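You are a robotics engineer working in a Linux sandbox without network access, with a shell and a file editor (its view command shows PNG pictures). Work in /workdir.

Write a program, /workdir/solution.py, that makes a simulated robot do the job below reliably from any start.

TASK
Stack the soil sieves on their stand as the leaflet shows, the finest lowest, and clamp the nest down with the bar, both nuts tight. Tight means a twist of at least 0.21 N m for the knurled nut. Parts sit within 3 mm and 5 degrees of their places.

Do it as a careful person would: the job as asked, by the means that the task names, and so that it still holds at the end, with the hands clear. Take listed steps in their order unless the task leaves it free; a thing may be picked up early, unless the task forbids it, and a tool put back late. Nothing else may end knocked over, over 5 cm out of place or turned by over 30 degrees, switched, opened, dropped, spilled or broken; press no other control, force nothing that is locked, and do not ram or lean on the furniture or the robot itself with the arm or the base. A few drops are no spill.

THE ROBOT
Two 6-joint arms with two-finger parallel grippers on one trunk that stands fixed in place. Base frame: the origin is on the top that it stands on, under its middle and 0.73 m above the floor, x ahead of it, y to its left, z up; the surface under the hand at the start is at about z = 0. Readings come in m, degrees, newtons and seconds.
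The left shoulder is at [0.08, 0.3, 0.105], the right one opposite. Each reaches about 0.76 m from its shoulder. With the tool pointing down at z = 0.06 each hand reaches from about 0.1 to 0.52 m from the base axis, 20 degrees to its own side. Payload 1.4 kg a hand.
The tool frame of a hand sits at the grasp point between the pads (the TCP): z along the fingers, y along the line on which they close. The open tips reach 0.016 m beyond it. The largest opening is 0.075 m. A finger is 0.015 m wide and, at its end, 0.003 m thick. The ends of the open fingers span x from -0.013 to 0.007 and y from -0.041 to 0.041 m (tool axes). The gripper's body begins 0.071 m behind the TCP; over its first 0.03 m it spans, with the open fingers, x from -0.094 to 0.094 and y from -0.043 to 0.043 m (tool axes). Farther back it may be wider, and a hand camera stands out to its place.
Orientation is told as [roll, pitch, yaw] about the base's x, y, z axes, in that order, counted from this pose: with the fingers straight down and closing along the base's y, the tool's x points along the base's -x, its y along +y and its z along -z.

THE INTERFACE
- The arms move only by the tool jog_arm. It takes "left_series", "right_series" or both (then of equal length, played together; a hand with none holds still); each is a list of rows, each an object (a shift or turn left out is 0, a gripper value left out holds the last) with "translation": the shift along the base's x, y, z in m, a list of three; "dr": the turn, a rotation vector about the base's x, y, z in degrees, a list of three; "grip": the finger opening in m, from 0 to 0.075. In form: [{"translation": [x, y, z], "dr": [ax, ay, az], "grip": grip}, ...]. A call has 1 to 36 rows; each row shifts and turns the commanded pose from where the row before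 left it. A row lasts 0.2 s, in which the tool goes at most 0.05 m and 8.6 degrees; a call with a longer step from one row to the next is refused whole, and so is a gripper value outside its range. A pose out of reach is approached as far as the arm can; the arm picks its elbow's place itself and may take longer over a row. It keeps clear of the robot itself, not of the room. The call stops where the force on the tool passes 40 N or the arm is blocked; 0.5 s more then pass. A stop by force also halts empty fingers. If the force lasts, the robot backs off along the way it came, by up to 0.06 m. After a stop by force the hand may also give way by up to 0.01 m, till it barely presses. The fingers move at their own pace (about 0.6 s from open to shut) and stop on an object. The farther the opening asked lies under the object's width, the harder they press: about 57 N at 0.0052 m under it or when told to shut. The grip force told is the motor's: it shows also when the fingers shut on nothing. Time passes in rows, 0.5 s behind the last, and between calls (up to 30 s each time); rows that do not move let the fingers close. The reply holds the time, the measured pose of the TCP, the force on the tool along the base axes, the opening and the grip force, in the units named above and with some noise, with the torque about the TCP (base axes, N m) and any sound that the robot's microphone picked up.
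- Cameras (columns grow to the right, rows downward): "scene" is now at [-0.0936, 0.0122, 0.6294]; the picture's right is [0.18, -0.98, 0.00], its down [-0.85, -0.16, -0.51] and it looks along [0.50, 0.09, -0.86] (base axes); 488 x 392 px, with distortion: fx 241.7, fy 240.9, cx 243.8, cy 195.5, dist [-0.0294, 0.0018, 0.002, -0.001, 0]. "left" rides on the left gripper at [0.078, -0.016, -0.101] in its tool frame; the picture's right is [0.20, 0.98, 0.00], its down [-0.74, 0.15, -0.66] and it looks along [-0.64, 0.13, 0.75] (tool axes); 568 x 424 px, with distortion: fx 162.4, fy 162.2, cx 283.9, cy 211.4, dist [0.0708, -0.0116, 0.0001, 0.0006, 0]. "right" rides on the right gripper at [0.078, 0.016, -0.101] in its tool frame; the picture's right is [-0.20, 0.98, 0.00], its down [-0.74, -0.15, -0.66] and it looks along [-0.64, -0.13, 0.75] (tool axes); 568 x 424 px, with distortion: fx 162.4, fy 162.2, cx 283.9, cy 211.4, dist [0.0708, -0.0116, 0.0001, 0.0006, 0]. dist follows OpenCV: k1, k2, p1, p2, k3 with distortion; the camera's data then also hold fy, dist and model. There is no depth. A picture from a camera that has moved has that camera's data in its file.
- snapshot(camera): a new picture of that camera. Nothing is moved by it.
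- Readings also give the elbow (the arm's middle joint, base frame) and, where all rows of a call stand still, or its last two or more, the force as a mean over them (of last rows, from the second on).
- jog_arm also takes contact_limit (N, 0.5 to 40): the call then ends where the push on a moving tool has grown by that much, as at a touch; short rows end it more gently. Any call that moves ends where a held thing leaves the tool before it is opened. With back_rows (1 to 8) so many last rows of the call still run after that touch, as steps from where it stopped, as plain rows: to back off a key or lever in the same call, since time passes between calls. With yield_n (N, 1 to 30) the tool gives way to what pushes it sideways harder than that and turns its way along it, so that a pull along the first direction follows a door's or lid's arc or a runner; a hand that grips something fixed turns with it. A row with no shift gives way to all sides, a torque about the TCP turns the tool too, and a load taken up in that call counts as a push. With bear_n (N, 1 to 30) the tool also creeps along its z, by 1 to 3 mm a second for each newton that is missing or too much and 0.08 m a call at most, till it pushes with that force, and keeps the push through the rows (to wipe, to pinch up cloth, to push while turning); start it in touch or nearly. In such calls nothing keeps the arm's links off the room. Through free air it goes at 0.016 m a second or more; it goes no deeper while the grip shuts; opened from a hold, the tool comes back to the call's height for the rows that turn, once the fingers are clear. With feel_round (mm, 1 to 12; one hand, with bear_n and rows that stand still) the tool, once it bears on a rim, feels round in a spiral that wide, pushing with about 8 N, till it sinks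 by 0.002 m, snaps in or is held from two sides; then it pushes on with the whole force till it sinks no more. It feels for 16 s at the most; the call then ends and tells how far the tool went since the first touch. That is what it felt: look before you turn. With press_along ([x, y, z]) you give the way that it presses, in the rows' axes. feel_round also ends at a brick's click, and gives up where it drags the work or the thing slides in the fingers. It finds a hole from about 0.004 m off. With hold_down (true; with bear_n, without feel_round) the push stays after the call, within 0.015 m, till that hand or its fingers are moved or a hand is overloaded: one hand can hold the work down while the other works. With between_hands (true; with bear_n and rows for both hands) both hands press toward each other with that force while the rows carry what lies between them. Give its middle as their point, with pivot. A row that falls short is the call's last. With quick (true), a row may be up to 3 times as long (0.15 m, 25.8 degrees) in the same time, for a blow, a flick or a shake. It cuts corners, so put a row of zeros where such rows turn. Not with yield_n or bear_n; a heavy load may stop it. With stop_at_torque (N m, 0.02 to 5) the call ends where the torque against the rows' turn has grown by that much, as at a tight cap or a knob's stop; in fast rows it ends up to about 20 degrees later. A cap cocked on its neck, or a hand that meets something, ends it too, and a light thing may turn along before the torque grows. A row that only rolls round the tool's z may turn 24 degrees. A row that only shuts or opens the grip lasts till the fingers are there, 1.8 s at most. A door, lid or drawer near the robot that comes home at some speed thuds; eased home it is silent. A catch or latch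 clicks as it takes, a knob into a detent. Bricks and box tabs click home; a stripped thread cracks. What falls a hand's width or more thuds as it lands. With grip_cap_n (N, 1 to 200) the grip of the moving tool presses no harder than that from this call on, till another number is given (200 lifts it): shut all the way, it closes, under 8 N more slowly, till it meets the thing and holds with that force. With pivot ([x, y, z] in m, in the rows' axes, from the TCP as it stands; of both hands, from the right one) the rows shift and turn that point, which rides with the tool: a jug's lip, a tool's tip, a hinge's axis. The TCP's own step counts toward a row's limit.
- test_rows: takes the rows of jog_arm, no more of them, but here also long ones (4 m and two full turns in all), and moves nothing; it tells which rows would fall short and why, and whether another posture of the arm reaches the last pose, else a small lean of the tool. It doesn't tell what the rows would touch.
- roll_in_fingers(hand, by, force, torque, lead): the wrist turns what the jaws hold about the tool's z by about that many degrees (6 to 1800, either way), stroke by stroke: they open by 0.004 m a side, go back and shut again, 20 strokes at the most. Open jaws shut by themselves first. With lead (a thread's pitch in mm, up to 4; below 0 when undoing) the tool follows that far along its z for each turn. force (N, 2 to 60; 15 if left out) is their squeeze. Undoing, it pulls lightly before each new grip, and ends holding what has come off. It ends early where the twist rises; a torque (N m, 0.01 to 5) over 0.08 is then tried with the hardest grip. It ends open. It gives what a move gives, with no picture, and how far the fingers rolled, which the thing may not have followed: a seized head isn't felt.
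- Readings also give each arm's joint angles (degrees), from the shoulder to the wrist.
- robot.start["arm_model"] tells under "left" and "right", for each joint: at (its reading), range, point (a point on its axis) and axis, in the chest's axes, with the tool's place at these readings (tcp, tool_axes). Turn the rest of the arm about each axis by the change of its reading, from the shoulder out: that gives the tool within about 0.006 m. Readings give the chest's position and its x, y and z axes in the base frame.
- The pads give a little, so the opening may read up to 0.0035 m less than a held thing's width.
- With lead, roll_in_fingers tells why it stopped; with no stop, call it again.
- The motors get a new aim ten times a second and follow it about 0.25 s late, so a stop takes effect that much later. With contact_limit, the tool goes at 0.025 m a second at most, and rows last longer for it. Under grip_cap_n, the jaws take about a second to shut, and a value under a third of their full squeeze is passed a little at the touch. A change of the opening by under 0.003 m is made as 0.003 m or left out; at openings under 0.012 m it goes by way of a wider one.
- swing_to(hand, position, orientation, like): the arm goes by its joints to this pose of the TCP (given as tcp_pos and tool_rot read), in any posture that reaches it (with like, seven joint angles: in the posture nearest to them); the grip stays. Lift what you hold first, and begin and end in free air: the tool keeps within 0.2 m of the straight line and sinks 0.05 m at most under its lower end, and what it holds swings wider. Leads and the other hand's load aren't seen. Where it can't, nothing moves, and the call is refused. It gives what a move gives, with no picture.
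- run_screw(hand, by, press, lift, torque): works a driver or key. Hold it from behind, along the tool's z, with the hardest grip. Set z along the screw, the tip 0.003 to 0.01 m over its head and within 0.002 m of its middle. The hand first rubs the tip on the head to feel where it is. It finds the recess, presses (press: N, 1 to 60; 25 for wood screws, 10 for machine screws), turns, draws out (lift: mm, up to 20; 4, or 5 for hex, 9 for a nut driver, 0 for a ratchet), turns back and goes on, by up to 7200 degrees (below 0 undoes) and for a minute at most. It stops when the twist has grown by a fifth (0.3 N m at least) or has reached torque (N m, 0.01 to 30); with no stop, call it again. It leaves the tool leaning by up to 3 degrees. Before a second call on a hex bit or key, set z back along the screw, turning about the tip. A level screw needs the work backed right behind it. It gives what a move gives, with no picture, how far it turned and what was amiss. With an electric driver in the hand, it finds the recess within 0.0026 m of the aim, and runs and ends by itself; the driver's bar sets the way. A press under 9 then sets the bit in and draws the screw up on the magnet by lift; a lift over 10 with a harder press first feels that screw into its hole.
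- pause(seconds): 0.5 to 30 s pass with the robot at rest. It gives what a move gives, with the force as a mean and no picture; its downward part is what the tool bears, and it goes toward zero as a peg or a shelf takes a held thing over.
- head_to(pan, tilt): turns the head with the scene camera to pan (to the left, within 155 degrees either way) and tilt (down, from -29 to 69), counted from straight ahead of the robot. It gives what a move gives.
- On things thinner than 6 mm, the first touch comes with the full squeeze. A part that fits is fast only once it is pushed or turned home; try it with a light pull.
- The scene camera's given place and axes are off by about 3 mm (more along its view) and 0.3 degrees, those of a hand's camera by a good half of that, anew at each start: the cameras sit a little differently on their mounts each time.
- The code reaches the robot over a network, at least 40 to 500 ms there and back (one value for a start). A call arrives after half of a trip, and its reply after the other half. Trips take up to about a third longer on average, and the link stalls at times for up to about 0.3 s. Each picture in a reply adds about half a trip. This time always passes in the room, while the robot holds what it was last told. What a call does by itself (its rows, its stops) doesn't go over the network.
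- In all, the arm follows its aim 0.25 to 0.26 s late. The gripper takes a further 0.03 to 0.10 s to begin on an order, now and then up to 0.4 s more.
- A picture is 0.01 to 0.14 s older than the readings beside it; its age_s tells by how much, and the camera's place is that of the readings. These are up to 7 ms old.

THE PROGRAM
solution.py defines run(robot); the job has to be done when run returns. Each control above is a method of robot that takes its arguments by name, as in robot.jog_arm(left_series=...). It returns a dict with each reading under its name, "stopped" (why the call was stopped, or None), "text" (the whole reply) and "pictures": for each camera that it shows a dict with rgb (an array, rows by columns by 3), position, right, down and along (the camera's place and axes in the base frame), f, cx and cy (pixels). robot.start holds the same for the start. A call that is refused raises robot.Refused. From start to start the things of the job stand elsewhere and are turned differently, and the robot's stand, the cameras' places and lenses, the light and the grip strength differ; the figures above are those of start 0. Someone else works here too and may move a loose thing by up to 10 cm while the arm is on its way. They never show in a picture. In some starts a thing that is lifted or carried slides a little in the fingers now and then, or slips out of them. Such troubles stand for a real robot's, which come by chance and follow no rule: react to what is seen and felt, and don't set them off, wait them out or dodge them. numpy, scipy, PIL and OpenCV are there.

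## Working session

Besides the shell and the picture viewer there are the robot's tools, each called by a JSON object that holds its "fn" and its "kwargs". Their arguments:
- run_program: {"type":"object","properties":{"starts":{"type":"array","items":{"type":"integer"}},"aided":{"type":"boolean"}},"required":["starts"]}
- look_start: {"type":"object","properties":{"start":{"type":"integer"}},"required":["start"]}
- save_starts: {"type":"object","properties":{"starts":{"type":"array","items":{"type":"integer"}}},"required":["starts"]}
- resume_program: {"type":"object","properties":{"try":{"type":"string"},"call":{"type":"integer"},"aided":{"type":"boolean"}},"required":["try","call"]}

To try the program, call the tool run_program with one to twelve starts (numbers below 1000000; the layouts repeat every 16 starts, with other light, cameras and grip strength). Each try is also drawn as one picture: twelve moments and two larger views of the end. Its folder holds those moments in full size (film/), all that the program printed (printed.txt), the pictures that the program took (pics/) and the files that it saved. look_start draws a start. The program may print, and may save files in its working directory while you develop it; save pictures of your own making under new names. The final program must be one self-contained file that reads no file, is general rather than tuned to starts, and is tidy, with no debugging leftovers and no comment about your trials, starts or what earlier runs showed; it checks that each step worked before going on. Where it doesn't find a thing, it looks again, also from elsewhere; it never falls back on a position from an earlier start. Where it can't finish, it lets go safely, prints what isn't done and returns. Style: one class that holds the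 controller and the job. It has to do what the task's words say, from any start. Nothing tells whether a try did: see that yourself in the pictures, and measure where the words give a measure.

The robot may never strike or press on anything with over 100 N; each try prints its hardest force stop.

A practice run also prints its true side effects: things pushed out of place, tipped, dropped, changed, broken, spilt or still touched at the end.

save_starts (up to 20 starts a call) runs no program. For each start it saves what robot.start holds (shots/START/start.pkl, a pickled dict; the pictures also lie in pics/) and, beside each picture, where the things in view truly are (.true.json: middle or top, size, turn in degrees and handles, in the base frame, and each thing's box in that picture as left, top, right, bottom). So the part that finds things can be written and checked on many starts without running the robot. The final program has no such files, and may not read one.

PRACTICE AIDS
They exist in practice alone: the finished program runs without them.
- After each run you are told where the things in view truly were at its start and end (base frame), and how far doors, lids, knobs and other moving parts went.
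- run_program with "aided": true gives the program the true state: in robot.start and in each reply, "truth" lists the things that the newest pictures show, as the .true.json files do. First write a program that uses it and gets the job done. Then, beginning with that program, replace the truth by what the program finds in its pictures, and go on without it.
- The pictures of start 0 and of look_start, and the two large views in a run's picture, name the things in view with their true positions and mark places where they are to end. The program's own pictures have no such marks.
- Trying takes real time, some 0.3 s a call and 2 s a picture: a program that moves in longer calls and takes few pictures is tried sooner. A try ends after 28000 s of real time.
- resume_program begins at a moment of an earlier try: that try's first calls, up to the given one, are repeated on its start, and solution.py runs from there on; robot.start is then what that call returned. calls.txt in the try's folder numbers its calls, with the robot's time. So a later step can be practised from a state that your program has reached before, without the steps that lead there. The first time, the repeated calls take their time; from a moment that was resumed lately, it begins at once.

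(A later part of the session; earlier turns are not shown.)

```bash
cd /workdir && sed -n 1,290p src/c_control.py
```

```text
# ------------------------------------------------------------------------------ controller and job

# The filter's state starts with 30 numbers for each arm: the offsets of its joints, their play, their sag under
# gravity, and the seats of its camera and its shoulder. Then come the scene camera's seat, and x, y, z, yaw, roll
# and pitch of each thing: on the table, or in the stand's frame once it is mounted.
ARM_ERRORS = np.r_[1, 1, 1.5, 2.5, 3.5, 4, [.08] * 3, [.12] * 3, [.5] * 6,
                   [.0017] * 3, [.0035] * 3, .01, .01, .004, [.009] * 3]
SCENE_ERRORS = np.r_[.003, .003, .005, [.006] * 3]
SLOTS = {'left': np.arange(30), 'right': np.arange(30, 60), 'scene': np.arange(60, 66)}
NAMES = ('leaflet', 'stand', 'packet', 'lid', *SIEVES, 'pan', 'nut 1', 'nut 2', 'bar')
HOVER = .04
TWIST = .4  # N m; well over the 0.21 that make a nut tight, as the torque is only reckoned from the motors
PARKED = np.array([0., -35, 80, 55, 0, 0])
BALL = np.array([way / norm(way) for way in product((-1, 0, 1), repeat=3) if any(way)])


class SieveJob:
    """Drives the robot through the job. A step that goes wrong raises RuntimeError, and is then tried anew."""

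    def __init__(self, robot):
        self.robot, self.now = robot, robot.start
        self.random = np.random.default_rng(0)
        self.things = {name: Rec(name=name, kind=KINDS[name.split()[0]], handling=HANDLING.get(name.split()[0]),
                                 slots=66 + 6 * i + np.arange(6), known=False, fallen=False, mounted=False,
                                 seated=False, rod=0, down=False, tight=False)
                       for i, name in enumerate(NAMES)}
        self.stand = self.things['stand']
        self.stack = [self.things[name] for name in ('pan', *SIEVES, 'lid', 'bar')]
        self.nuts = [self.things['nut 1'], self.things['nut 2']]
        self.covariance = np.diag(np.r_[ARM_ERRORS, ARM_ERRORS, SCENE_ERRORS, np.zeros(6 * len(NAMES))] ** 2)
        self.state = np.zeros(len(self.covariance))
        self.mounts = {hand: inv(self.reading(hand)) @ view_of(robot.start['pictures'][hand]).pose for hand in SIDE}
        self.last_seen_from = {hand: backward(SHOULDER[hand], self.reading(hand)) for hand in SIDE}
        self.aims = {hand: self.reading(hand) for hand in SIDE}
        self.loads = dict.fromkeys(SIDE)
        self.walls, self.surveyed = [], False
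        self.mishaps = RuntimeError, ValueError, robot.Refused

    # ------------------------------------------------------------------------------ where things are

    def reading(self, hand):
        rotation = Rotation.from_euler('xyz', self.now[f'{hand}_tool_rot'], degrees=True)
        return frame(self.now[f'{hand}_tcp_pos'], rotation) @ DOWN

    def opening(self, hand):
        return self.now[f'{hand}_gripper_width']

    def gripping(self, hand):
        return self.opening(hand) > .0008 and self.now[f'{hand}_finger_force'] > 5

    def joint_errors(self, hand, q, state=None):
        offset, play, sag = (self.state if state is None else state)[SLOTS[hand][:18]].reshape(3, 6)
        return offset + play + sag * weight_on(q)

    def joints(self, hand):
        """The true joint angles."""
        q = backward(SHOULDER[hand], self.reading(hand))
        return q + self.joint_errors(hand, q)

    def as_read(self, hand, q):
        return q - self.joint_errors(hand, q - self.joint_errors(hand, q))

    def shoulder(self, hand, state=None):
        return stepped(SHOULDER[hand], (self.state if state is None else state)[SLOTS[hand][24:]])

    def tool(self, hand, q=None):
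        """The true pose of the tool, now or at the true joint angles q."""
        return forward(self.shoulder(hand), self.joints(hand) if q is None else q)

    def posture(self, hand, tool):
        return backward(self.shoulder(hand), tool)

    def mount(self, hand, state=None):
        return stepped(self.mounts[hand], (self.state if state is None else state)[SLOTS[hand][18:24]])

    def eye(self, view, state=None):
        """The true pose of the camera that took a picture."""
        state = self.state if state is None else state
        if view.camera == 'scene':
            return view.pose @ stepped(np.eye(4), state[SLOTS['scene']])
        q = view.q + self.joint_errors(view.camera, view.q, state)
        return forward(self.shoulder(view.camera, state), q) @ self.mount(view.camera, state)

    def pose(self, thing, state=None):
        pose = placed(*(self.state if state is None else state)[thing.slots])
        return self.pose(self.stand, state) @ pose if thing.mounted else pose

    def hold(self, hand):
        """The pose of the held part in the tool's frame."""
        return self.mount(hand) @ self.loads[hand].pose

    def assume(self, thing, place, doubt, mounted=False):
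        """Takes a thing to lie at a place, give or take doubt. Unless it is mounted or has fallen, it lies flat."""
        thing.known, thing.mounted = True, mounted
        self.state[thing.slots] = place
        self.covariance[thing.slots] = self.covariance[:, thing.slots] = 0
        self.loosen(thing, doubt, doubt / 2 if mounted else .12 * thing.kind.size * thing.fallen)

    def loosen(self, thing, across, up):
        size, has_heading = thing.kind.size, len(thing.kind.upright) > 1 or self.state[thing.slots[5]] % 180
        turning = np.degrees(np.array([1.6 * across * bool(has_heading), up, up]) / size)
        self.covariance[thing.slots, thing.slots] += np.square([across, across, up, *turning])

    def lose(self, thing):
        """Forgets a thing, all but the point over which it was last."""
        self.state[thing.slots[:2]] = self.pose(thing)[:2, 3]
        thing.known = thing.mounted = thing.seated = thing.down = thing.tight = False

    def standing(self, but=()):
        return [thing for thing in self.things.values() if thing.known and not any(thing is other for other in but)]

    def nest(self):
        return [thing for thing in self.standing() if thing.mounted]

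    # --------------------------------------------------------------------------------------- looking

    def look(self, camera):
        view = view_of(self.robot.snapshot(camera=camera)['pictures'][camera])
        view.camera = camera
        if camera in SIDE:
            view.q = backward(SHOULDER[camera], view.pose @ inv(self.mounts[camera]))
            self.forget_play(camera, view.q)
            self.hide_fingers(view)
        to_camera = inv(self.eye(view))
        for hand in SIDE.keys() - {camera}:
            spheres = np.vstack([arm_spheres(self.shoulder(hand), self.joints(hand)),
                                 placed_spheres(self.tool(hand), np.vstack(hand_spheres(hand, self.opening(hand))))])
            for *centre, radius in placed_spheres(to_camera, spheres):
                if centre[2] > 1.5 * radius:
                    hide(view, centre + 1.1 * radius * BALL)
        return view

    def forget_play(self, hand, q):
        """A joint that has moved lies anew within its play."""
        kept, slots = np.exp(-abs(q - self.last_seen_from[hand]) / 8 - .03), SLOTS[hand][6:12]
        self.state[slots] *= kept
        self.covariance[slots] *= kept[:, None]
        self.covariance[:, slots] *= kept
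        self.covariance[slots, slots] += (1 - kept ** 2) * ARM_ERRORS[6:12] ** 2
        self.last_seen_from[hand] = q

    def hide_fingers(self, view):
        to_camera, half = inv(self.mount(view.camera)), self.opening(view.camera) / 2
        pieces = [[(x, side * (half + y), z) for z, thickness, *edges in cuts for x in edges for y in (0, thickness)]
                  for side in (-1, 1) for cuts in (FINGER_SECTIONS[:3], FINGER_SECTIONS[2:])]
        pieces += [product((.01, -.097), (-.045, .045), (-.064, -.09)),
                   product((-.015, -.05), (-.03, .03), (-.09, -.17))]
        for corners in pieces:
            hide(view, carry(to_camera, list(corners)))

    def bodies(self, view, but=()):
        """The faces and the pose before the camera of all that is known."""
        to_camera = inv(self.eye(view))
        bodies = [(thing.kind.faces, to_camera @ self.pose(thing)) for thing in self.standing(but)]
        return bodies + [(load.thing.kind.faces, to_camera @ self.tool(hand) @ self.hold(hand))
                         for hand, load in self.loads.items() if load and not any(load.thing is other for other in but)]

    def expect(self, view, thing, state):
        """Where a thing should lie before the camera, and how that depends on the state."""
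        pose = inv(self.eye(view, state)) @ self.pose(thing, state)
        slopes = np.zeros((6, len(state)))
        for slot in {*SLOTS[view.camera], *thing.slots, *self.stand.slots}:
            nudged = state + 1e-6 * (np.arange(len(state)) == slot)
            slopes[:, slot] = gap(inv(self.eye(view, nudged)) @ self.pose(thing, nudged), pose) / 1e-6
        return pose, slopes

    def match(self, view, thing):
        """The best match of a thing with a picture near its place, or None if too little of it would show.
        The stand is matched together with the parts that are seated on it."""
        parts = [part for part in self.nest() if part.seated and thing is self.stand]
        faces = sum((raised(part.kind.faces, *self.state[part.slots[:3]]) for part in parts), thing.kind.faces)
        guess, slopes = self.expect(view, thing, self.state)
        doubt = 1.5 * slopes @ self.covariance @ slopes.T + spread(.0008, .4)
        others = self.bodies(view, [thing, *parts])
        found = fit(view, faces, guess, doubt, others)
        if found is None or found.evidence < 12:
            return None
        if thing.name in SIEVES and paint_on(view, found.pose, others) != thing.name:
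            found.score = 0
        found.guess, found.doubt = guess, doubt
        return found

    def sight(self, view, thing):
        """Whether a thing is at its place, or None if the picture can't tell. What is seen goes into the filter."""
        found = self.match(view, thing)
        if found is None:
            return None
        if found.score < (.36 if thing is self.stand and self.nest() else .47) or found.surprise > 25:
            return False
        place, size = found.guess[:3, 3], thing.kind.size
        blur = thing.kind.blur * norm(place) / view.lens[0, 0]
        noise = spread(blur, np.degrees(blur / size))
        noise[:3, :3] += np.outer(place, place) * (blur / size) ** 2
        pull, state = np.linalg.solve(found.doubt, gap(found.pose, found.guess)), self.state
        for _ in range(3):
            guess, slopes = self.expect(view, thing, state)
            news = found.information @ (gap(found.pose, guess) + slopes @ (state - self.state)) + pull
            doubt = noise + slopes @ self.covariance @ slopes.T
            gain = self.covariance @ slopes.T @ inv(np.eye(6) + found.information @ doubt)
            state = self.state + gain @ news
        covariance = self.covariance - gain @ found.information @ slopes @ self.covariance
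        self.state, self.covariance = state, (covariance + covariance.T) / 2
        return True

    def may_rest(self, thing, pose, level=0):
        """Whether a thing at a pose would be clear of the others and, if over the table, have something under it."""
        x, y, z = (pose @ thing.kind.solids[0][0])[:3, 3]
        clear = thing is self.stand or distance(np.array([[x, y, z, 0]]), self.solids([thing, self.stand])) > .008
        return clear and (level == 0 or distance(np.array([[x, y, level - .004, 0]]), self.solids([thing])) < .002)

    def candidates(self, view, thing, near, reach, rests):
        """The places within reach of a point where a picture may show a thing. A fallen nut may also have come to
        lie on the stand's plate or on top of the nest."""
        found, middle, structure = [], self.state[self.stand.slots[:2]], [self.stand, *self.nest()]
        for level in (0, PLATE_TOP, LID_TOP, BAR_TOP) if thing.fallen and thing in self.nuts else (0,):
            bounds = np.array([near - reach, near + reach])
            low, high = np.clip(bounds, middle - .11, middle + .11) if level else bounds
            if (low < high).all():
                eye = shift(z=-level) @ self.eye(view)
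                top = top_view(view, eye, self.bodies(view, [thing] + structure * (thing is self.stand or level > 0)))
                places = [(merit, [x, y, z + level, *angles]) for rest in rests
                          for merit, (x, y, z, *angles) in spot(top, eye, thing.kind, rest, low, high)
                          if view.camera == 'scene' or norm((x, y) - eye[:2, 3]) < .4]
                places = [each for each in places if self.may_rest(thing, placed(*each[1]), level)]
                found += sorted(places, reverse=True)[:8 if level or len(rests) == 1 else 20]
        return sorted(found, reverse=True)

    def seek(self, view, thing, reach):
        """Searches a picture for a thing, within reach of where it was last thought to be."""
        last = self.state[thing.slots]
        rests = [thing.kind.upright] + [[rest] for rest in thing.kind.fallen if thing.fallen]
        state, covariance, before = self.state.copy(), self.covariance.copy(), dict(vars(thing))
        best, best_place, doubt = 1.12, None, .005 + .004 * thing.kind.blur
        least = .68 if thing.fallen and thing in self.nuts else .5  # any dark speck looks like a nut from some side
        for merit, place in self.candidates(view, thing, last[:2], reach, rests):
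            if thing is self.stand and before['known']:
                place[3] += 180 * round((last[3] - place[3]) / 180)
            self.assume(thing, place, doubt)
            found = self.match(view, thing)
            if found and found.score > least and self.credible(view, thing, found):
                flipped = before['known'] and abs(place[5] - last[5]) > 135  # seen end on, both ends look alike
                merit += found.score - .003 * found.surprise - .08 * flipped
                if merit > best:
                    best, best_place = merit, [*(self.eye(view) @ found.pose)[:2, 3], *place[2:]]
        if best_place:
            self.assume(thing, best_place, doubt)
            if self.sight(view, thing):
                return True
        self.state, self.covariance = state, covariance
        vars(thing).update(before)
        return False

    def credible(self, view, thing, found):
        """Whether a match rests on a fair share of the thing's edges, and is not one of another thing."""
        whole = outline(view, thing.kind.faces, found.pose, ())
        shown = whole is not None and found.evidence > .45 * whole.weight.sum()
        return shown and self.may_rest(thing, self.eye(view) @ found.pose)

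    def confirm(self, view, part):
        """Whether a part lies as thought. A fallen nut looks much alike from many sides, so it is sought anew."""
        if part.mounted or not part.fallen or part not in self.nuts:
            return self.sight(view, part)
        axis = self.pose(part)[:3, 2]
        return self.seek(view, part, .03) and axis @ self.pose(part)[:3, 2] > .9

    def check_stand(self, view):
        """Makes sure of the stand. If it is not quite where it should be, both it and the arm are doubted."""
        if self.sight(view, self.stand) is False:
            slots = SLOTS[view.camera]
            self.covariance[slots, slots] += (ARM_ERRORS / 4) ** 2
            self.loosen(self.stand, .004, 0)
            if not self.sight(view, self.stand):
                raise RuntimeError('the stand is not as it was')

    def review(self, view, reach=.8, but=()):
        """Checks the loose things that a picture shows within reach, and follows those that have been moved."""
        place = self.eye(view)[:3, 3]
        loose = [thing for thing in self.standing(but) if not thing.mounted]
        near = [thing for thing in loose if norm(self.pose(thing)[:3, 3] - place) < reach]
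        for thing in [thing for thing in near if self.sight(view, thing) is False]:
            self.seek(view, thing, .14)

    def viewpoint(self, hand, target, span, unlike=()):
        """Joint angles in free air from which the hand's camera sees a point, as unlike some others as can be."""
        outward = np.degrees(np.arctan2(*(target - SHOULDER[hand][:3, 3])[1::-1]))
        azimuth, tilt, roll = self.random.uniform((-55, 0, -35), (55, 55, 35), (400, 3)).T
        cameras = pointing(outward + azimuth, tilt) @ turn(Z, roll) @ self.mount(hand)
        askew = self.random.uniform(-.4, .4, (400, 3)) * (1, 1, 0) + (0, 0, 1)
        cameras[:, :3, 3] = target - span * np.einsum('nij,nj->ni', cameras[:, :3, :3], askew)
        q = self.posture(hand, cameras @ inv(self.mount(hand)))
```

```bash
cd /workdir && sed -n 291,540p src/c_control.py
```

```text
        q = q[self.leeway(hand, q) > 5]
        room = self.clearance(hand, q)
        if not len(q) or room.max() < .025:
            return None
        novelty = np.min([norm(q - other, axis=1) for other in unlike] + [np.full(len(q), 70)], 0)
        sightlines = np.linspace(target, (self.tool(hand, q) @ self.mount(hand))[:, :3, 3], 16)[1:, :, None]
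        blocked = (distance(np.insert(sightlines, 3, .01, -1), self.solids([self.stand])) < 0).sum(0)
        return q[np.argmax(np.where(room < .025, -999, np.minimum(room, .06) * 2000 + novelty - 20 * blocked))]

    def look_at(self, hand, target, span, unlike=()):
        """A picture of a point from the hand's camera, or None if the hand can't get to where it sees it."""
        q = self.viewpoint(hand, np.array(target, float), span, unlike)
        if q is None:
            return None
        try:
            self.travel(hand, q)
        except RuntimeError as error:
            print(f'Could not take a look: {error}.')
            return None
        return self.look(hand)

    def find(self, thing):
        """Searches for a thing with the hands' cameras: at the likely places that the scene camera shows, where it
        was last, on its seat, round the stand, and all over the table."""
        self.lose(thing)
        last, middle = self.state[thing.slots[:2]], self.state[self.stand.slots[:2]]
        for pan in (0, 35, -35):
            self.park_both()
            self.turn_head(pan)
            places = self.candidates(self.look('scene'), thing, np.zeros(2), 2, [thing.kind.upright])
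            if any(self.inspect(thing, place[:3], .08) for _, place in places[:3]):
                return
            if pan == 0 and self.surveyed and (self.inspect(thing, (*last, 0), .18) or self.find_on_seat(thing)):
                return
        areas = [((*(middle + way), 0), .12) for way in product((.08, -.08), repeat=2) if self.stand.known]
        areas += [((x, y * side, 0), .25) for side in (-1, 1)
                  for x, y in ((.45, .05), (.2, .1), (.55, .3), (.35, .35), (.45, .55), (.2, .5))]
        areas += [((*middle, LID_TOP), .11)] * 2 * (thing.fallen and thing in self.nuts)
        if not any(self.inspect(thing, *area) for area in areas):
            raise RuntimeError(f'the {thing.name} is not to be found')

    def inspect(self, thing, point, reach):
        """Looks for a thing round a point, with the nearer hand that can."""
        self.state[thing.slots[:2]] = point[:2]
        for hand in sorted(SIDE, key=lambda hand: -point[1] * SIDE[hand]):
            self.park(OTHER[hand])
            if view := self.look_at(hand, point, .12 + .8 * reach + thing.kind.size):
                return self.seek(view, thing, reach) and self.second_look(view, thing)
        return False

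    def find_on_seat(self, part):
        """Looks whether a part has fallen onto its seat."""
        for hand in SIDE if part.fallen else ():
            self.park(OTHER[hand])
            if view := self.look_at(hand, self.seat(part)[:3, 3], .2):
                self.sight(view, self.stand)
                self.assume(part, (part.rod * ROD_OFFSET, 0, part.handling.seat + .003, 0, 0, 0),
                            min(.012, .2 * part.kind.size), True)
                if self.sight(view, part) and self.second_look(view, part):
                    return True
                self.lose(part)
        return False

    def second_look(self, first, thing):
        """Whether a thing that one picture has shown is also seen from close by and from another side."""
        centre = (self.pose(thing) @ thing.kind.solids[0][0])[:3, 3]
        view = self.look_at(first.camera, centre, .14 + 1.5 * thing.kind.size, [first.q])
        if view and not (self.sight(view, thing) if thing.mounted else self.seek(view, thing, .04)):
            self.lose(thing)
        return thing.known

    def turn_head(self, pan):
        if norm(np.subtract(self.now['head pan, tilt'], (pan, 56))) > 1:
            self.now = self.robot.head_to(pan=pan, tilt=56)

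    def watch(self, view):
        """Finds how the held part lies in the fingers, and tells whether it is there, or None if the picture
        can't tell. Once it has been seen there, it can only slide and swing between the pads."""
        load, to_camera = self.loads[view.camera], inv(self.mount(view.camera))
        axes = np.kron(np.eye(2), to_camera[:3, :3])
        axes[:3, 3:] = np.cross(to_camera[:3, :3].T, load.pose[:3, 3] - to_camera[:3, 3]).T
        across, skew = (.0001, .002) if load.seen else (.0012, .02)
        fits = []
        for slide, swing in ((.001, .02), (.004, .12), (.012, .3)):
            slip = axes @ np.diag(np.square([slide, across, slide, skew, swing, skew])) @ axes.T
            if found := fit(view, load.thing.kind.faces, load.pose, slip, self.bodies(view, [load.thing])):
                fits.append(found)
                if found.score > .55 and found.surprise < 6:
                    break
        if not fits:
            return None
        found = max(fits, key=lambda found: found.score - .01 * found.surprise)
        if found.score < .47 or found.surprise > 16:
            return False
        if found.surprise > 1 or found is not fits[0] or not load.seen:
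            load.pose, load.seen = found.pose, True
        return True

    # ---------------------------------------------------------------------------------------- moving

    def leeway(self, hand, q):
        return np.minimum(leeway(self.as_read(hand, q)), leeway(q) + 2)

    def solids(self, touching=()):
        """What stands in the way. Of things that may be touched, only the stand's rods count."""
        solids = []
        for thing in self.standing():
            first = 2 * any(thing is other for other in touching)
            solids += [(self.pose(thing) @ pose, size) for pose, size in thing.kind.solids[first:]]
        return solids + FIXTURES + self.walls + ([] if touching else [TABLE_TOP])

    def clearance(self, hand, q, opening=None, touching=()):
        """The room around the arm and its load at each of the joint angles q. If the fingers are to be touching
        some things, they may come up to these and to the table; the load is left out and the other arm parked."""
        fingers, body = hand_spheres(hand, self.opening(hand) if opening is None else opening)
        if self.loads[hand] and not touching:
            fingers = np.vstack([fingers, placed_spheres(self.hold(hand), cover(self.loads[hand].thing.kind.solids))])
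        (upper, _, _, tool), other = links(self.shoulder(hand), q), OTHER[hand]
        to_itself = [distance(placed_spheres(inv(upper) @ tool, spheres), [zone])
                     for spheres, zone in ((fingers, NO_FINGERS), (body, NO_HAND))]
        body = np.concatenate([placed_spheres(tool, body), arm_spheres(self.shoulder(hand), q)[..., 3:, :]], -2)
        theirs = PARKED if touching else self.joints(other)
        knots = [*arm_spheres(self.shoulder(other), theirs)[::2, :3],
                 *carry(self.tool(other, theirs), [(0, 0, -.04), (0, 0, -.13)])]
        other_arm = [(shift(*centre), np.array([.09, .09])) for centre in knots]
        return np.min([*to_itself, distance(body, self.solids() + other_arm),
                       distance(placed_spheres(tool, fingers), self.solids(touching) + other_arm)], 0)

    def route(self, hand, goal, opening):
        """A short and roomy path of joint angles to the goal, over waypoints whose legs are checked as needed.
        A load is carried level, and low so that it would not fall far."""
        def strain(q, room):
            tipped = lean(self.tool(hand, q) @ self.hold(hand)) if self.loads[hand] else 0
            height = self.tool(hand, q)[:, 2, 3] - .08
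            awkward = np.where(height < 0, height / .02, height / .04 * bool(self.loads[hand]))
            return 1 + (np.maximum(.03 - room, 0) / .008) ** 2 + awkward ** 2 + (tipped / 12) ** 2

        def shortest(nodes, neighbours):
            lengths = norm((nodes[:, None] - nodes) * (7, 7, 5, 3, 3, 2), axis=2) / 1000
            near = lengths.argsort().argsort() <= neighbours
            strains = strain(nodes, self.clearance(hand, nodes, opening))
            costs, checked = np.where(near | near.T, lengths * np.sqrt(np.outer(strains, strains)) + .02, np.inf), set()
            while len(checked) < 1000:
                total, previous = dijkstra(costs, indices=0, return_predecessors=True)
                if np.isinf(total[-1]):
                    break
                path = [len(nodes) - 1]
                while path[0]:
                    path.insert(0, previous[path[0]])
                legs = set(zip(path, path[1:])) - checked
                if not legs:
                    return nodes[path]
                for i, j in legs:
                    q = np.linspace(nodes[i], nodes[j], int(lengths[i, j] / .012) + 3)
                    room = self.clearance(hand, q, opening)
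                    costs[i, j] = lengths[i, j] * strain(q, room).mean() + .02 if room.min() > least else np.inf
                checked |= legs
            raise RuntimeError(f'there is no free way for the {hand} hand')

        start = self.joints(hand)
        ends = np.array([start, goal])
        least = min(.005, self.clearance(hand, ends, opening).min() - .002)
        bearing, out, up = np.array(list(product(np.radians(range(0, 360, 30)), (.06, .13), (-.1, .005, .05)))).T
        escapes = np.vstack([shift(out * np.cos(bearing), out * np.sin(bearing), up), shift(z=[.02, .05, .1])])
        mixed = self.tool(hand, start + self.random.random((400, 1)) * (goal - start))
        mixed = shift(*self.random.uniform((-.17, -.15, 0), (.1, .15, .2), (400, 3)).T) @ mixed
        mixed[:100, 2, 3] = .08
        nodes = self.posture(hand, np.vstack([mixed, *(escapes @ end for end in self.tool(hand, ends))]))
        nodes = nodes[self.leeway(hand, nodes) > 2]
        nodes = nodes[self.clearance(hand, nodes, opening) > .008]
        return shortest(shortest(np.vstack([start, nodes, goal]), 30), len(nodes))

    def jog(self, hand, rows, **options):
        """Plays rows, and tells why they were stopped, if they were."""
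        for first in range(0, len(rows), 36):
            self.now = self.robot.jog_arm(**{f'{hand}_series': rows[first:first + 36]}, **options)
            why = self.now['stopped'] or next((text for key, text in self.now.items() if 'out of reach' in key), None)
            if why:
                self.aims[hand] = self.reading(hand)
                return why
        return None

    def follow(self, hand, path, grip=None, **options):
        """Leads the tool through a path of true joint angles. Half of what the soft joints left undone of the
        last move is made up for; the rest is friction, which comes and goes."""
        if np.isnan(path).any():
            raise RuntimeError(f'the way is out of the {hand} arm\'s reach')
        start = between(self.reading(hand), self.aims[hand], 2)[1]
        poses, rows = [start, *forward(SHOULDER[hand], self.as_read(hand, path))], []
        for step in map(gap, poses[1:], poses):
            count = int(max(norm(step[:3]) / .048, np.degrees(norm(step[3:])) / 8.4)) + 1
            rows += [{'translation': (step[:3] / count).tolist(), 'dr': np.degrees(step[3:] / count).tolist()}] * count
        if grip is not None:
            rows[0]['grip'] = grip
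        self.aims[hand] = poses[-1]
        return self.jog(hand, rows + [{}], **options)

    def travel(self, hand, goal, grip=None):
        """Goes to the true joint angles of the goal, round whatever is in the way."""
        corners = self.route(hand, goal, max(grip or 0, self.opening(hand)))
        fine = np.vstack([np.linspace(a, b, 61)[1:] for a, b in zip(corners, corners[1:])])
        poses = self.tool(hand, np.vstack([corners[0], fine]))
        steps = np.array([gap(b, a) for a, b in zip(poses, poses[1:])])
        pace = np.clip(.012 + .4 * self.clearance(hand, fine), .012, .035)
        clock = np.cumsum(np.maximum(norm(steps[:, :3], axis=1), np.degrees(norm(steps[:, 3:], axis=1)) / 200) / pace)
        ticks = np.linspace(0, clock[-1], int(clock[-1]) + 2)[1:]
        if why := self.follow(hand, np.array([np.interp(ticks, clock, angles) for angles in fine.T]).T, grip):
            raise RuntimeError(f'the {hand} arm was stopped: {why}')

    def park(self, hand):
        if abs(self.joints(hand) - PARKED).max() > 12:
            self.travel(hand, PARKED)

    def park_both(self):
        for hand in SIDE:
            self.park(hand)

    def move(self, hand, goal, pace=.008, **options):
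        """Takes the tool straight to a true pose, and tells why it was stopped, if it was."""
        step = gap(goal, self.tool(hand))
        count = int(max(norm(step[:3]) / pace, np.degrees(norm(step[3:])) / 5)) + 1
        path = self.posture(hand, between(self.tool(hand), goal, count)[1:])
        if self.leeway(hand, path).min() < -2:
            raise RuntimeError(f'the place is out of the {hand} arm\'s reach')
        return self.follow(hand, path, **options)

    def reach(self, hand, goal, within):
        """Moves to a true pose, again if it takes that to get there."""
        for _ in range(3):
            miss = gap(goal, self.tool(hand))
            if max(norm(miss[:3]), .06 * norm(miss[3:])) > within and (why := self.move(hand, goal)):
                raise RuntimeError(f'the {hand} arm was stopped: {why}')

    def rise(self, hand, height, **options):
        """Lifts the tool out of touch. Where the arm can't go so high, the tool leans more or rises less."""
        for share, tilt in product((1, .75, .5, .25), (0, 5, 10)):
            goal = shift(z=share * height) @ self.tool(hand) @ turn(Y, -tilt)
            if self.leeway(hand, self.posture(hand, goal)) > 0:
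                return self.move(hand, goal, **options)
        return None

    def close(self, hand):
        self.jog(hand, [{'grip': 0}], grip_cap_n=200)

    def open(self, hand, opening):
        """Opens the fingers. Easing the squeeze first keeps them from flicking the part."""
        self.jog(hand, [{'grip': 0}, {}, {}, {}], grip_cap_n=4)
        self.jog(hand, [{'grip': float(opening)}])
```

```bash
cd /workdir && sed -n 1,250p src/d_job.py
```

```text
    # -------------------------------------------------------------------------------------- planning

    def seat(self, part):
        """The true pose that a part is to take on the stand."""
        return self.pose(self.stand) @ shift(part.rod * ROD_OFFSET, 0, part.handling.seat)

    def grips(self, part, least=20):
        """The tool's poses in a part's frame that hold it from above, with at least so much tilt."""
        return [shift(np.interp(tilt, (-28, 20), (.002, -.005)), aside, part.handling.height) @ pointing(0, tilt)
                for tilt in range(least, 50, 4) for aside in {part.handling.aside, -part.handling.aside}]

    def stance(self, hand, part, place, grip, rise, touching):
        """The merit of the best way to turn a grip round a part at a place, and the tool's pose for that.
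        The merit is below zero if there is no way."""
        tools = place @ turn(Z, np.array([0, 180]) if part.name == 'bar' else np.arange(0, 360, 6)) @ grip
        if part.name != 'bar' and 8 < lean(place) < 172:  # the fingers come straight down, so they must close level
            tools = tools[abs(tools[:, 2, 1]) < (.06 if part in self.nuts else .3)]
        low, high = self.posture(hand, tools), self.posture(hand, shift(z=rise) @ tools)
        free = np.minimum(self.leeway(hand, low), self.leeway(hand, high))
        if free.max() < 1:
            return -1, None
        tools, low, high, free = (values[free >= 1] for values in (tools, low, high, free))
        room = self.clearance(hand, np.array([low, high]), part.handling.opening, touching).min(0)
        awkward = abs(low[:, 4:]).sum(1) / 1000 + np.maximum(75 - low[:, 2], 0) / 100 + abs(lean(grip) - 152) / 200
        merit = np.where(room > .002, 2 + np.minimum(free, 10) / 10 + np.minimum(room, .02) / .02 - awkward, -1)
        return merit.max(), tools[merit.argmax()]

    def stance_at(self, hand, part, place, grip):
        return self.stance(hand, part, place, grip, HOVER, [part])

    def stance_to_take(self, hand, part, grip):
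        return self.stance_at(hand, part, self.pose(part), grip)

    def stance_to_fit(self, hand, part, grip):
        if not 10 < tilt_of(grip) < 55:
            return -1, None
        return self.stance(hand, part, self.seat(part), grip, part.handling.depth + .012, [self.stand, *self.nest()])

    def choose(self, part):
        """The hand and the grip that serve best to take a part and to fit it, or else just to take it."""
        plans, toppled = [], part in self.nuts and lean(self.pose(part)) > 60
        for grips in [ALL_ROUND_A_NUT] if toppled else [self.grips(part), self.grips(part, -28)][part.fallen:]:
            for hand, grip in product(SIDE, grips):
                take = self.stance_to_take(hand, part, grip)[0]
                if take > 0 and toppled:
                    plans.append((take / 3 - norm(righting(grip, True), 1) / 10, hand, grip))
                elif take > 0:
                    plans.append((max(min(take, self.stance_to_fit(hand, part, grip)[0]), take / 100), hand, grip))
            if plans:
                return max(plans, key=lambda plan: plan[0])
        return -1, None, None

    def choose_rod(self, nut):
        """Gives a nut the free rod that leaves the best plans for both nuts."""
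        other, = (each for each in self.nuts if each is not nut)
        if other.mounted:
            nut.rod = -other.rod
            return
        merits = {}
        for rod in (-1, 1):
            nut.rod, other.rod = rod, -rod
            merits[rod] = sum(self.choose(each)[0] for each in self.nuts if each.known)
        nut.rod = max(merits, key=merits.get)

    def arc(self, hand, place, grip):
        """The longest clockwise sweep that a grip can make round a nut at a place, as a list of turns."""
        turns = np.arange(0, -720, -7.5)
        low, high = (self.posture(hand, place @ shift(z=rise) @ turn(Z, turns) @ grip) for rise in (-.007, .016))
        good = np.minimum(self.leeway(hand, low), self.leeway(hand, high)) > 2
        if good.any():
            good[good] = self.clearance(hand, low[good], HANDLING['nut'].opening, [self.stand, *self.nest()]) > .006
        return max(np.split(turns, np.flatnonzero(~good)), key=len)[1:22]

    # --------------------------------------------------------------------------------------- the job

    def survey(self):
        """Finds the things, takes the side walls to stand close beside them, and learns each arm's errors from
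        a few looks at the stand."""
        self.park_both()
        for pan in (0, 30, -30):
            if unknown := [thing for thing in self.things.values() if not thing.known]:
                self.turn_head(pan)
                view = self.look('scene')
                for thing in unknown:
                    self.seek(view, thing, 2)
        right = min([-.3] + [self.state[thing.slots[1]] for thing in self.standing()]) - .16
        self.walls = [slab((-1, -2, 0), (1, right, 1)), slab((-1, right + BENCH_WIDTH, 0), (1, 2, 1))]
        if not self.stand.known:
            self.find(self.stand)
        for hand in SIDE:
            visited, sightings = [], 0
            for span in (.36, .3, .26, .24, .24, .3, .26, .24):
                view = sightings < 5 and self.look_at(hand, self.pose(self.stand)[:3, 3] + (0, 0, .05), span, visited)
                if view:
                    visited.append(view.q)
                    if self.sight(view, self.stand):
                        sightings += 1
                        self.review(view, .4, [self.stand])
            self.park(hand)
        for part in self.stack + self.nuts:
            if not part.known:
                self.find(part)
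        self.surveyed = True

    def approach(self, hand, part, tool):
        """Brings the open fingers down round a part, and sees on the way that it is still there."""
        grasp = inv(self.pose(part)) @ tool
        self.travel(hand, self.posture(hand, shift(z=HOVER) @ tool), part.handling.opening)
        for rise in (HOVER, .027, 0):
            goal = shift(z=rise) @ self.pose(part) @ grasp
            if rise:
                self.reach(hand, goal, .002)
            else:
                self.move(hand, goal, .003, contact_limit=20)
            view = self.look(hand)
            if part.mounted:
                self.check_stand(view)
            if not (self.confirm if rise == HOVER else self.sight)(view, part):
                part.fallen |= part.mounted
                if part.mounted or not self.seek(view, part, .14):
                    self.lose(part)
                raise RuntimeError(f'the {part.name} was not where it had been')
            if rise == HOVER:
                self.review(view, .25, [part])
        goal = self.pose(part) @ grasp
        if gap(self.tool(hand), goal)[2] < .008:
            self.reach(hand, goal, .0015)
        if gap(self.tool(hand), goal)[2] > .004:
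            raise RuntimeError(f'the fingers met something over the {part.name}')

    def take(self, hand, part, grip):
        """Picks a part up and makes sure that it hangs in the fingers."""
        self.approach(hand, part, self.stance_to_take(hand, part, grip)[1])
        pose = inv(self.tool(hand) @ self.mount(hand)) @ self.pose(part)
        self.close(hand)
        if not self.gripping(hand) or abs(self.opening(hand) - part.handling.width) > .002:
            self.open(hand, part.handling.opening)
            raise RuntimeError(f'the fingers did not close cleanly on the {part.name}')
        self.loads[hand] = Rec(thing=part, pose=pose, seen=False, mishaps=0)
        self.lose(part)
        self.rise(hand, HOVER)
        self.check_load(self.look(hand))

    def check_load(self, view):
        """Makes sure that the held part has not left the fingers, and tells whether the picture shows it."""
        seen = self.gripping(view.camera) and self.watch(view)
        if seen is False:
            raise RuntimeError(f'the {self.loads[view.camera].thing.name} is not seen in the fingers')
        return seen

    def let_go(self, hand, opening, height):
        """Opens the fingers, rises, and looks at what they have left."""
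        self.open(hand, opening)
        self.loads[hand] = None
        self.rise(hand, height)
        return self.look(hand)

    def release(self, hand):
        """Lets go of the held part on its seat, and makes sure that it sits there."""
        part = self.loads[hand].thing
        there = inv(self.pose(self.stand)) @ self.tool(hand) @ self.hold(hand)
        self.assume(part, (*there[:2, 3], part.handling.seat, 0, 0, 0), .002, True)
        view = self.let_go(hand, part.handling.opening, .027)
        self.sight(view, self.stand)
        if not self.sight(view, part):
            self.lose(part)
            part.fallen = True
            raise RuntimeError(f'the {part.name} did not stay where it was put')
        if not self.accept(part):
            raise RuntimeError(f'the {part.name} does not sit right')

    def accept(self, part):
        """Counts a mounted part as seated if it has been seen to sit flat in its place."""
        x, y, z = self.state[part.slots[:3]]
        off = inv(self.seat(part)) @ self.pose(part)
        part.seated = norm(off[:2, 3]) < .0025 and abs(off[2, 3]) < .002 and lean(off) < (8 if part.rod else 2.5)
        if part.seated:
            part.fallen = False
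            self.assume(part, (x, y, z if part.rod else part.handling.seat, 0, 0, 0), .0003, True)
            self.covariance[part.slots[2], part.slots[2]] += .001 ** 2 * bool(part.rod)
        return part.seated

    def observe(self, hand):
        """Looks at the held part and at the stand with what is on it; tells whether the part shows."""
        view = self.look(hand)
        seen = self.check_load(view)
        self.check_stand(view)
        return seen

    def lower(self, hand, place, rise, pace=.002, **options):
        """Brings the held part to some height over a place on the stand, and measures its gap to that place."""
        part = self.loads[hand].thing
        self.move(hand, shift(z=rise) @ self.seat(part) @ place @ inv(self.hold(hand)), pace, **options)
        self.observe(hand)
        return gap(self.tool(hand) @ self.hold(hand), self.seat(part) @ place)

    def hover(self, hand, part, place):
        """Brings the held part over its seat, and tells whether it shows there."""
        above = shift(z=part.handling.depth + .012) @ self.seat(part) @ place
        self.travel(hand, self.posture(hand, above @ inv(self.hold(hand))))
        return self.observe(hand)

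    def enter(self, hand, part, place):
        """Lines the held part up on the way down and dips it into its seat; again if it does not go in."""
        depth = part.handling.depth
        for _ in range(4):
            for above in (.008, .004, .003, .002):
                miss = self.lower(hand, place, depth + above)
                if above < .005 and norm(miss[:2]) + ROD_OFFSET * abs(miss[5]) * (part.name == 'bar') < .0013:
                    break
            if norm(miss[:2]) < .0025 and self.lower(hand, place, depth - .004, .001)[2] < depth - .002:
                return
        raise RuntimeError(f'the {part.name} does not go into its seat')

    def sink(self, hand, part, place):
        """Lowers the held part to just over its seat, in the middle of its play; in touch, it would drag the parts
        below along. Where it catches, small circles ease it."""
        for rise, tolerance in zip(np.linspace(.0018, .003, 5), (.0009, .001, .0012, .0015, .002)):
            miss = self.lower(hand, place, rise, contact_limit=12)
            if miss[2] > rise + .002:
                angles = np.arange(25) * np.pi / 4
                coil = shift(.0025 * np.cos(angles), .0025 * np.sin(angles), np.linspace(.004, -.004, 25))
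                self.follow(hand, self.posture(hand, coil @ self.tool(hand)))
            elif norm(miss[:2]) < tolerance:
                return
        raise RuntimeError(f'the {part.name} does not go right down')

    def fit_part(self, hand, part, tool):
        """Sets the held pan, sieve, lid or bar into its seat."""
        yaw = heading(inv(self.seat(part)) @ tool @ self.hold(hand))
        place = turn(Z, 180 * round(yaw / 180) if part.name == 'bar' else yaw)
        entry = place
        if part in self.stack[1:-1]:
            below = self.stack[self.stack.index(part) - 1]
            entry = shift(*self.state[below.slots[:2]]) @ place
        if part.name != 'bar':  # a part creeps away from the hand as it is let go
            place = shift(*-.0012 * (inv(self.seat(part)) @ tool)[:2, 2]) @ place
        self.hover(hand, part, entry)
        self.enter(hand, part, entry)
        self.sink(hand, part, place)
        self.release(hand)

    def fit_nut(self, hand, nut, tool):
        """Sets the held nut on its rod, from a side on which it shows against what is behind, and starts its thread."""
        turns = self.arc(hand, self.seat(nut), inv(self.hold(hand)))
        if not len(turns):
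            turns = [heading(inv(self.seat(nut)) @ tool @ self.hold(hand))]
        while not self.hover(hand, nut, turn(Z, turns[0])) and len(turns) > 6:
            turns = turns[4:]
```

```bash
cd /workdir && sed -n 251,480p src/d_job.py; cat src/e_run.py
```

```text
        self.enter(hand, nut, turn(Z, turns[0]))
        stroke = self.seat(nut) @ turn(Z, turns) @ inv(self.hold(hand))
        self.follow(hand, self.posture(hand, stroke), stop_at_torque=TWIST)
        self.sight(self.look(hand), self.stand)
        self.release(hand)

    def free_spot(self, hand, part, held, settled):
        """A free place for a part that is held in one pose and will settle in another: if possible a place
        from where a hand can take it to its seat or, if it is a nut on its side, set it upright."""
        grip, others, body = inv(self.hold(hand)), self.solids([part]), cover(part.kind.solids)
        if lean(settled) > 60:
            plans = list(product(SIDE, UPENDING))
        else:
            plans = product(SIDE, self.grips(part))
            plans = sorted(plans, key=lambda plan: -self.stance_to_fit(plan[0], part, plan[1])[0])[:4]
        best, tool = 0, None
        for x, y, yaw in self.random.uniform((.12, -.4, 0), (.5, .4, 360), (500, 3)):
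            place = shift(x, y) @ turn(Z, yaw)
            if distance(placed_spheres(place @ held, body), others) > .02:
                merit, pose = self.stance_at(hand, part, place @ held, grip)
                if merit > best:
                    onward = max(self.stance_at(taker, part, place @ settled, regrip)[0] for taker, regrip in plans)
                    merit = max(min(merit, onward), merit / 100)
                best, tool = max((best, tool), (merit, pose), key=lambda pair: pair[0])
        if tool is None:
            raise RuntimeError(f'there is no room to lay the {part.name} down')
        return tool @ inv(grip)

    def lay_down(self, hand):
        """Puts the held part on the table, as nearly upright as the grip allows."""
        part, grip = self.loads[hand].thing, inv(self.hold(hand))
        rest, left = righting(grip, part in self.nuts)
        place = self.free_spot(hand, part, resting(part.kind, grip, rest + left), resting(part.kind, grip, rest))
        self.travel(hand, self.posture(hand, shift(z=HOVER) @ place @ grip))
        view = self.look(hand)
        self.watch(view)
        self.review(view, .3)
        if distance(placed_spheres(place, cover(part.kind.solids)), self.solids([part])) < .01:
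            raise RuntimeError(f'the spot for the {part.name} is taken')
        self.move(hand, place @ inv(self.hold(hand)), .003, contact_limit=20)
        part.fallen = bool(lean(place) > 1)
        self.leave(hand, part, place, part.handling.opening)

    def leave(self, hand, part, place, opening):
        """Lets go of a part at a place on the table, and looks how it has come to lie."""
        self.lose(part)
        self.state[part.slots[:2]] = place[:2, 3]
        if not self.seek(self.let_go(hand, opening, HOVER), part, .06):
            part.fallen = True

    def install(self, part):
        """Takes a part to its seat, by way of the table if no one grip will do."""
        for _ in range(5):
            hand = next((hand for hand, load in self.loads.items() if load), None)
            if hand is None:
                self.park_both()
                self.turn_head(0)
                self.review(self.look('scene'))
                if not part.known:
                    self.find(part)
                    self.park_both()
                if part.mounted and self.accept(part):
                    return
                if part in self.nuts and not part.mounted:
                    self.choose_rod(part)
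                _, hand, grip = self.choose(part)
                if hand is None:
                    self.pull_nearer(part)
                    continue
                self.take(hand, part, grip)
            merit, tool = self.stance_to_fit(hand, part, inv(self.hold(hand)))
            if merit > 0 and self.loads[hand].mishaps < 3:
                return (self.fit_nut if part in self.nuts else self.fit_part)(hand, part, tool)
            self.lay_down(hand)
        raise RuntimeError(f'no grip takes the {part.name} to its seat')

    def pinch_plan(self, part):
        """The hand and the tool's pose that best pinch a part in any way: a nut from any side, however it lies, and
        the bar anywhere along its length, askew if need be."""
        if part in self.nuts:
            body = carry(self.pose(part), cover(part.kind.solids)[:, :3])
            place, ways = shift(*body[:, :2].mean(0), body[:, 2].min()), [(0, 0)]
        else:
            place, ways = self.pose(part), product(np.linspace(-.08, .08, 5), range(-36, 37, 12))
        plans = []
        for hand, (along, skew), grip in product(SIDE, ways, self.grips(part)):
            merit, tool = self.stance_at(hand, part, place, shift(along) @ turn(Z, skew) @ grip)
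            if merit > 0:
                plans.append((merit - abs(skew) / 20 - 8 * abs(along), hand, tool))
        return plans and max(plans, key=lambda plan: plan[0])[1:]

    def pull_nearer(self, part):
        """Slides the bar or a nut over the table to where it can be gripped squarely."""
        plan = part not in self.stack[:-1] and self.pinch_plan(part)
        if not plan:
            self.lose(part)
            raise RuntimeError(f'the {part.name} is out of reach')
        hand, tool = plan
        self.approach(hand, part, tool)
        grip, start = inv(self.pose(part)) @ self.tool(hand), self.pose(part)
        others, body = self.solids([part]), cover(part.kind.solids)
        regrips = UPENDING if lean(start) > 60 else self.grips(part)[2::2]
        best, goal = 0, None
        for x, y, yaw in self.random.uniform((-.1, -.1, -50), (.1, .1, 50), (300, 3)):
            way = between(start, stepped(start, np.array([x, y, 0, 0, 0, np.radians(yaw)])), 8)
            room = distance(placed_spheres(way, body), others)
            if room.min() > min(room[0] - .002, .025) and self.leeway(hand, self.posture(hand, way @ grip)).min() > 0:
                merit = max(self.stance_at(hand, part, way[-1], regrip)[0] for regrip in regrips)
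                if merit > best and self.clearance(hand, self.posture(hand, way @ grip), .04, [part]).min() > 0:
                    best, goal = merit, way[-1]
        if goal is None:
            raise RuntimeError(f'there is no room to pull the {part.name} nearer')
        self.close(hand)
        self.move(hand, shift(z=.002) @ goal @ grip, .006)
        self.leave(hand, part, goal, .075)

    def screw(self, nut, floor):
        """Turns a nut clockwise, stroke by stroke, until its foot is down at floor or it is tight."""
        plans = [(hand, grip, self.arc(hand, self.seat(nut), grip)) for hand in SIDE for grip in self.grips(nut)]
        hand, grip, turns = max(plans, key=lambda plan: len(plan[2]) - abs(lean(plan[1]) - 152) / 8)
        if len(turns) < 4:
            raise RuntimeError(f'there is no room to turn the {nut.name}')
        self.park(OTHER[hand])
        self.approach(hand, nut, self.pose(nut) @ turn(Z, turns[len(turns) // 2]) @ grip)
        height = nut.slots[2]

        def turned():
            return turns[0] + (heading(inv(self.pose(nut)) @ self.tool(hand) @ inv(grip)) - turns[0] + 270) % 360 - 270

        def sweep(end, pace, rises, **options):
            shares = np.linspace(0, 1, int(abs(end - turned()) / pace) + 2)[1:]
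            rise = np.interp(shares, np.linspace(0, 1, len(rises)), rises)
            tools = self.pose(nut) @ shift(z=rise) @ turn(Z, turned() + shares * (end - turned())) @ grip
            return self.follow(hand, self.posture(hand, tools), **options)

        total, stops = 0, 0
        while stops < 2 and (left := (self.state[height] - floor) / PITCH * 360) > 30:
            sweep(turns[0], 8, [.007] * 6 + [0])  # raised, so that the open fingertips clear the bar
            self.reach(hand, self.pose(nut) @ turn(Z, turned()) @ grip, .005)
            view = self.look(hand)
            self.check_stand(view)
            if self.sight(view, nut) is False:
                nut.fallen = True
                self.lose(nut)
                raise RuntimeError(f'the {nut.name} is not seen on its rod')
            self.close(hand)
            if self.opening(hand) < .025 or total > 3600:
                raise RuntimeError(f'the {nut.name} does not run down')
            pace = 4 if self.state[height] < BAR_TOP + .001 else 8
            why = sweep(max(turns[-1], turns[0] - left), pace, [0, -.001], stop_at_torque=TWIST)
            stroke = max(turns[0] - turned(), 10)
            self.state[height] -= PITCH * stroke / 360
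            self.covariance[height, height] += .0002 ** 2
            self.open(hand, nut.handling.opening)
            total += stroke
            stops = (stops if stroke < 25 else 0) + 1 if why and 'torque' in why else 0
        self.rise(hand, .027)
        if self.state[height] > BAR_TOP + .002:
            raise RuntimeError(f'the {nut.name} sticks on its rod')
        if total > 45:
            for each in self.nuts:
                each.tight = False
        nut.down, nut.tight = True, stops == 2

    def recover(self):
        """After a mishap, finds out what the hands still hold and raises them into free air."""
        for hand in SIDE:
            if self.loads[hand] and not self.gripping(hand):
                part, self.loads[hand] = self.loads[hand].thing, None
                part.fallen, self.state[part.slots[:2]] = True, self.tool(hand)[:2, 3]
            if not self.loads[hand] and self.gripping(hand):
                self.open(hand, min(self.opening(hand) + .022, .075))
            if self.clearance(hand, self.joints(hand)) < .01:
                stuck = self.rise(hand, .035, contact_limit=15)
                if stuck and self.loads[hand] and self.loads[hand].thing in self.nuts:
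                    self.release(hand)
            if self.loads[hand]:
                self.loads[hand].mishaps += 1
                self.watch(self.look(hand))
        self.review(self.look('scene'))

    def withdraw(self, hand):
        """Puts down what a hand still holds, if need be right where it is, and takes the hand out of the way."""
        with suppress(*self.mishaps):
            if self.loads[hand]:
                self.lay_down(hand)
        with suppress(*self.mishaps):
            if load := self.loads[hand]:
                drop = (self.tool(hand) @ self.hold(hand))[2, 3]
                self.jog(hand, [{'translation': [0, 0, -drop / 30]}] * 30, contact_limit=12)
                self.let_go(hand, load.thing.handling.opening, HOVER)
        with suppress(*self.mishaps):
            self.park(hand)

    def remaining(self):
        """The steps still to be done, in their order: what each is called, its method and its arguments."""
        steps = [('find the parts', self.survey)] * (not self.surveyed)
        steps += [(f'fit the {part.name}', self.install, part) for part in self.stack if not part.seated]
        for nut, floor in zip(self.nuts, (BAR_TOP + .0006, 0)):
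            steps += [(f'put on {nut.name}', self.install, nut)] * (not nut.seated)
            steps += [(f'run down {nut.name}', self.screw, nut, floor)] * (not nut.down)
        return steps + [(f'tighten {nut.name}', self.screw, nut, 0) for nut in self.nuts if not nut.tight]

    def work(self):
        """Does step after step, and tries again what goes wrong."""
        tries, mishap = Counter(), False
        while (steps := self.remaining()) and tries[steps[0][0]] < 12:
            title, method, *arguments = steps[0]
            tries[title] += 1
            try:
                if mishap:
                    mishap = False
                    self.recover()
                method(*arguments)
            except self.mishaps as error:
                print(f'Could not {title} yet: {error}.')
                mishap = True
        for hand in sorted(SIDE, key=lambda hand: not self.loads[hand]):
            self.withdraw(hand)
        print('Not done: ' + ', '.join(step[0] for step in steps) if steps else 'The nest is stacked and clamped.')


def run(robot):
    SieveJob(robot).work()
```

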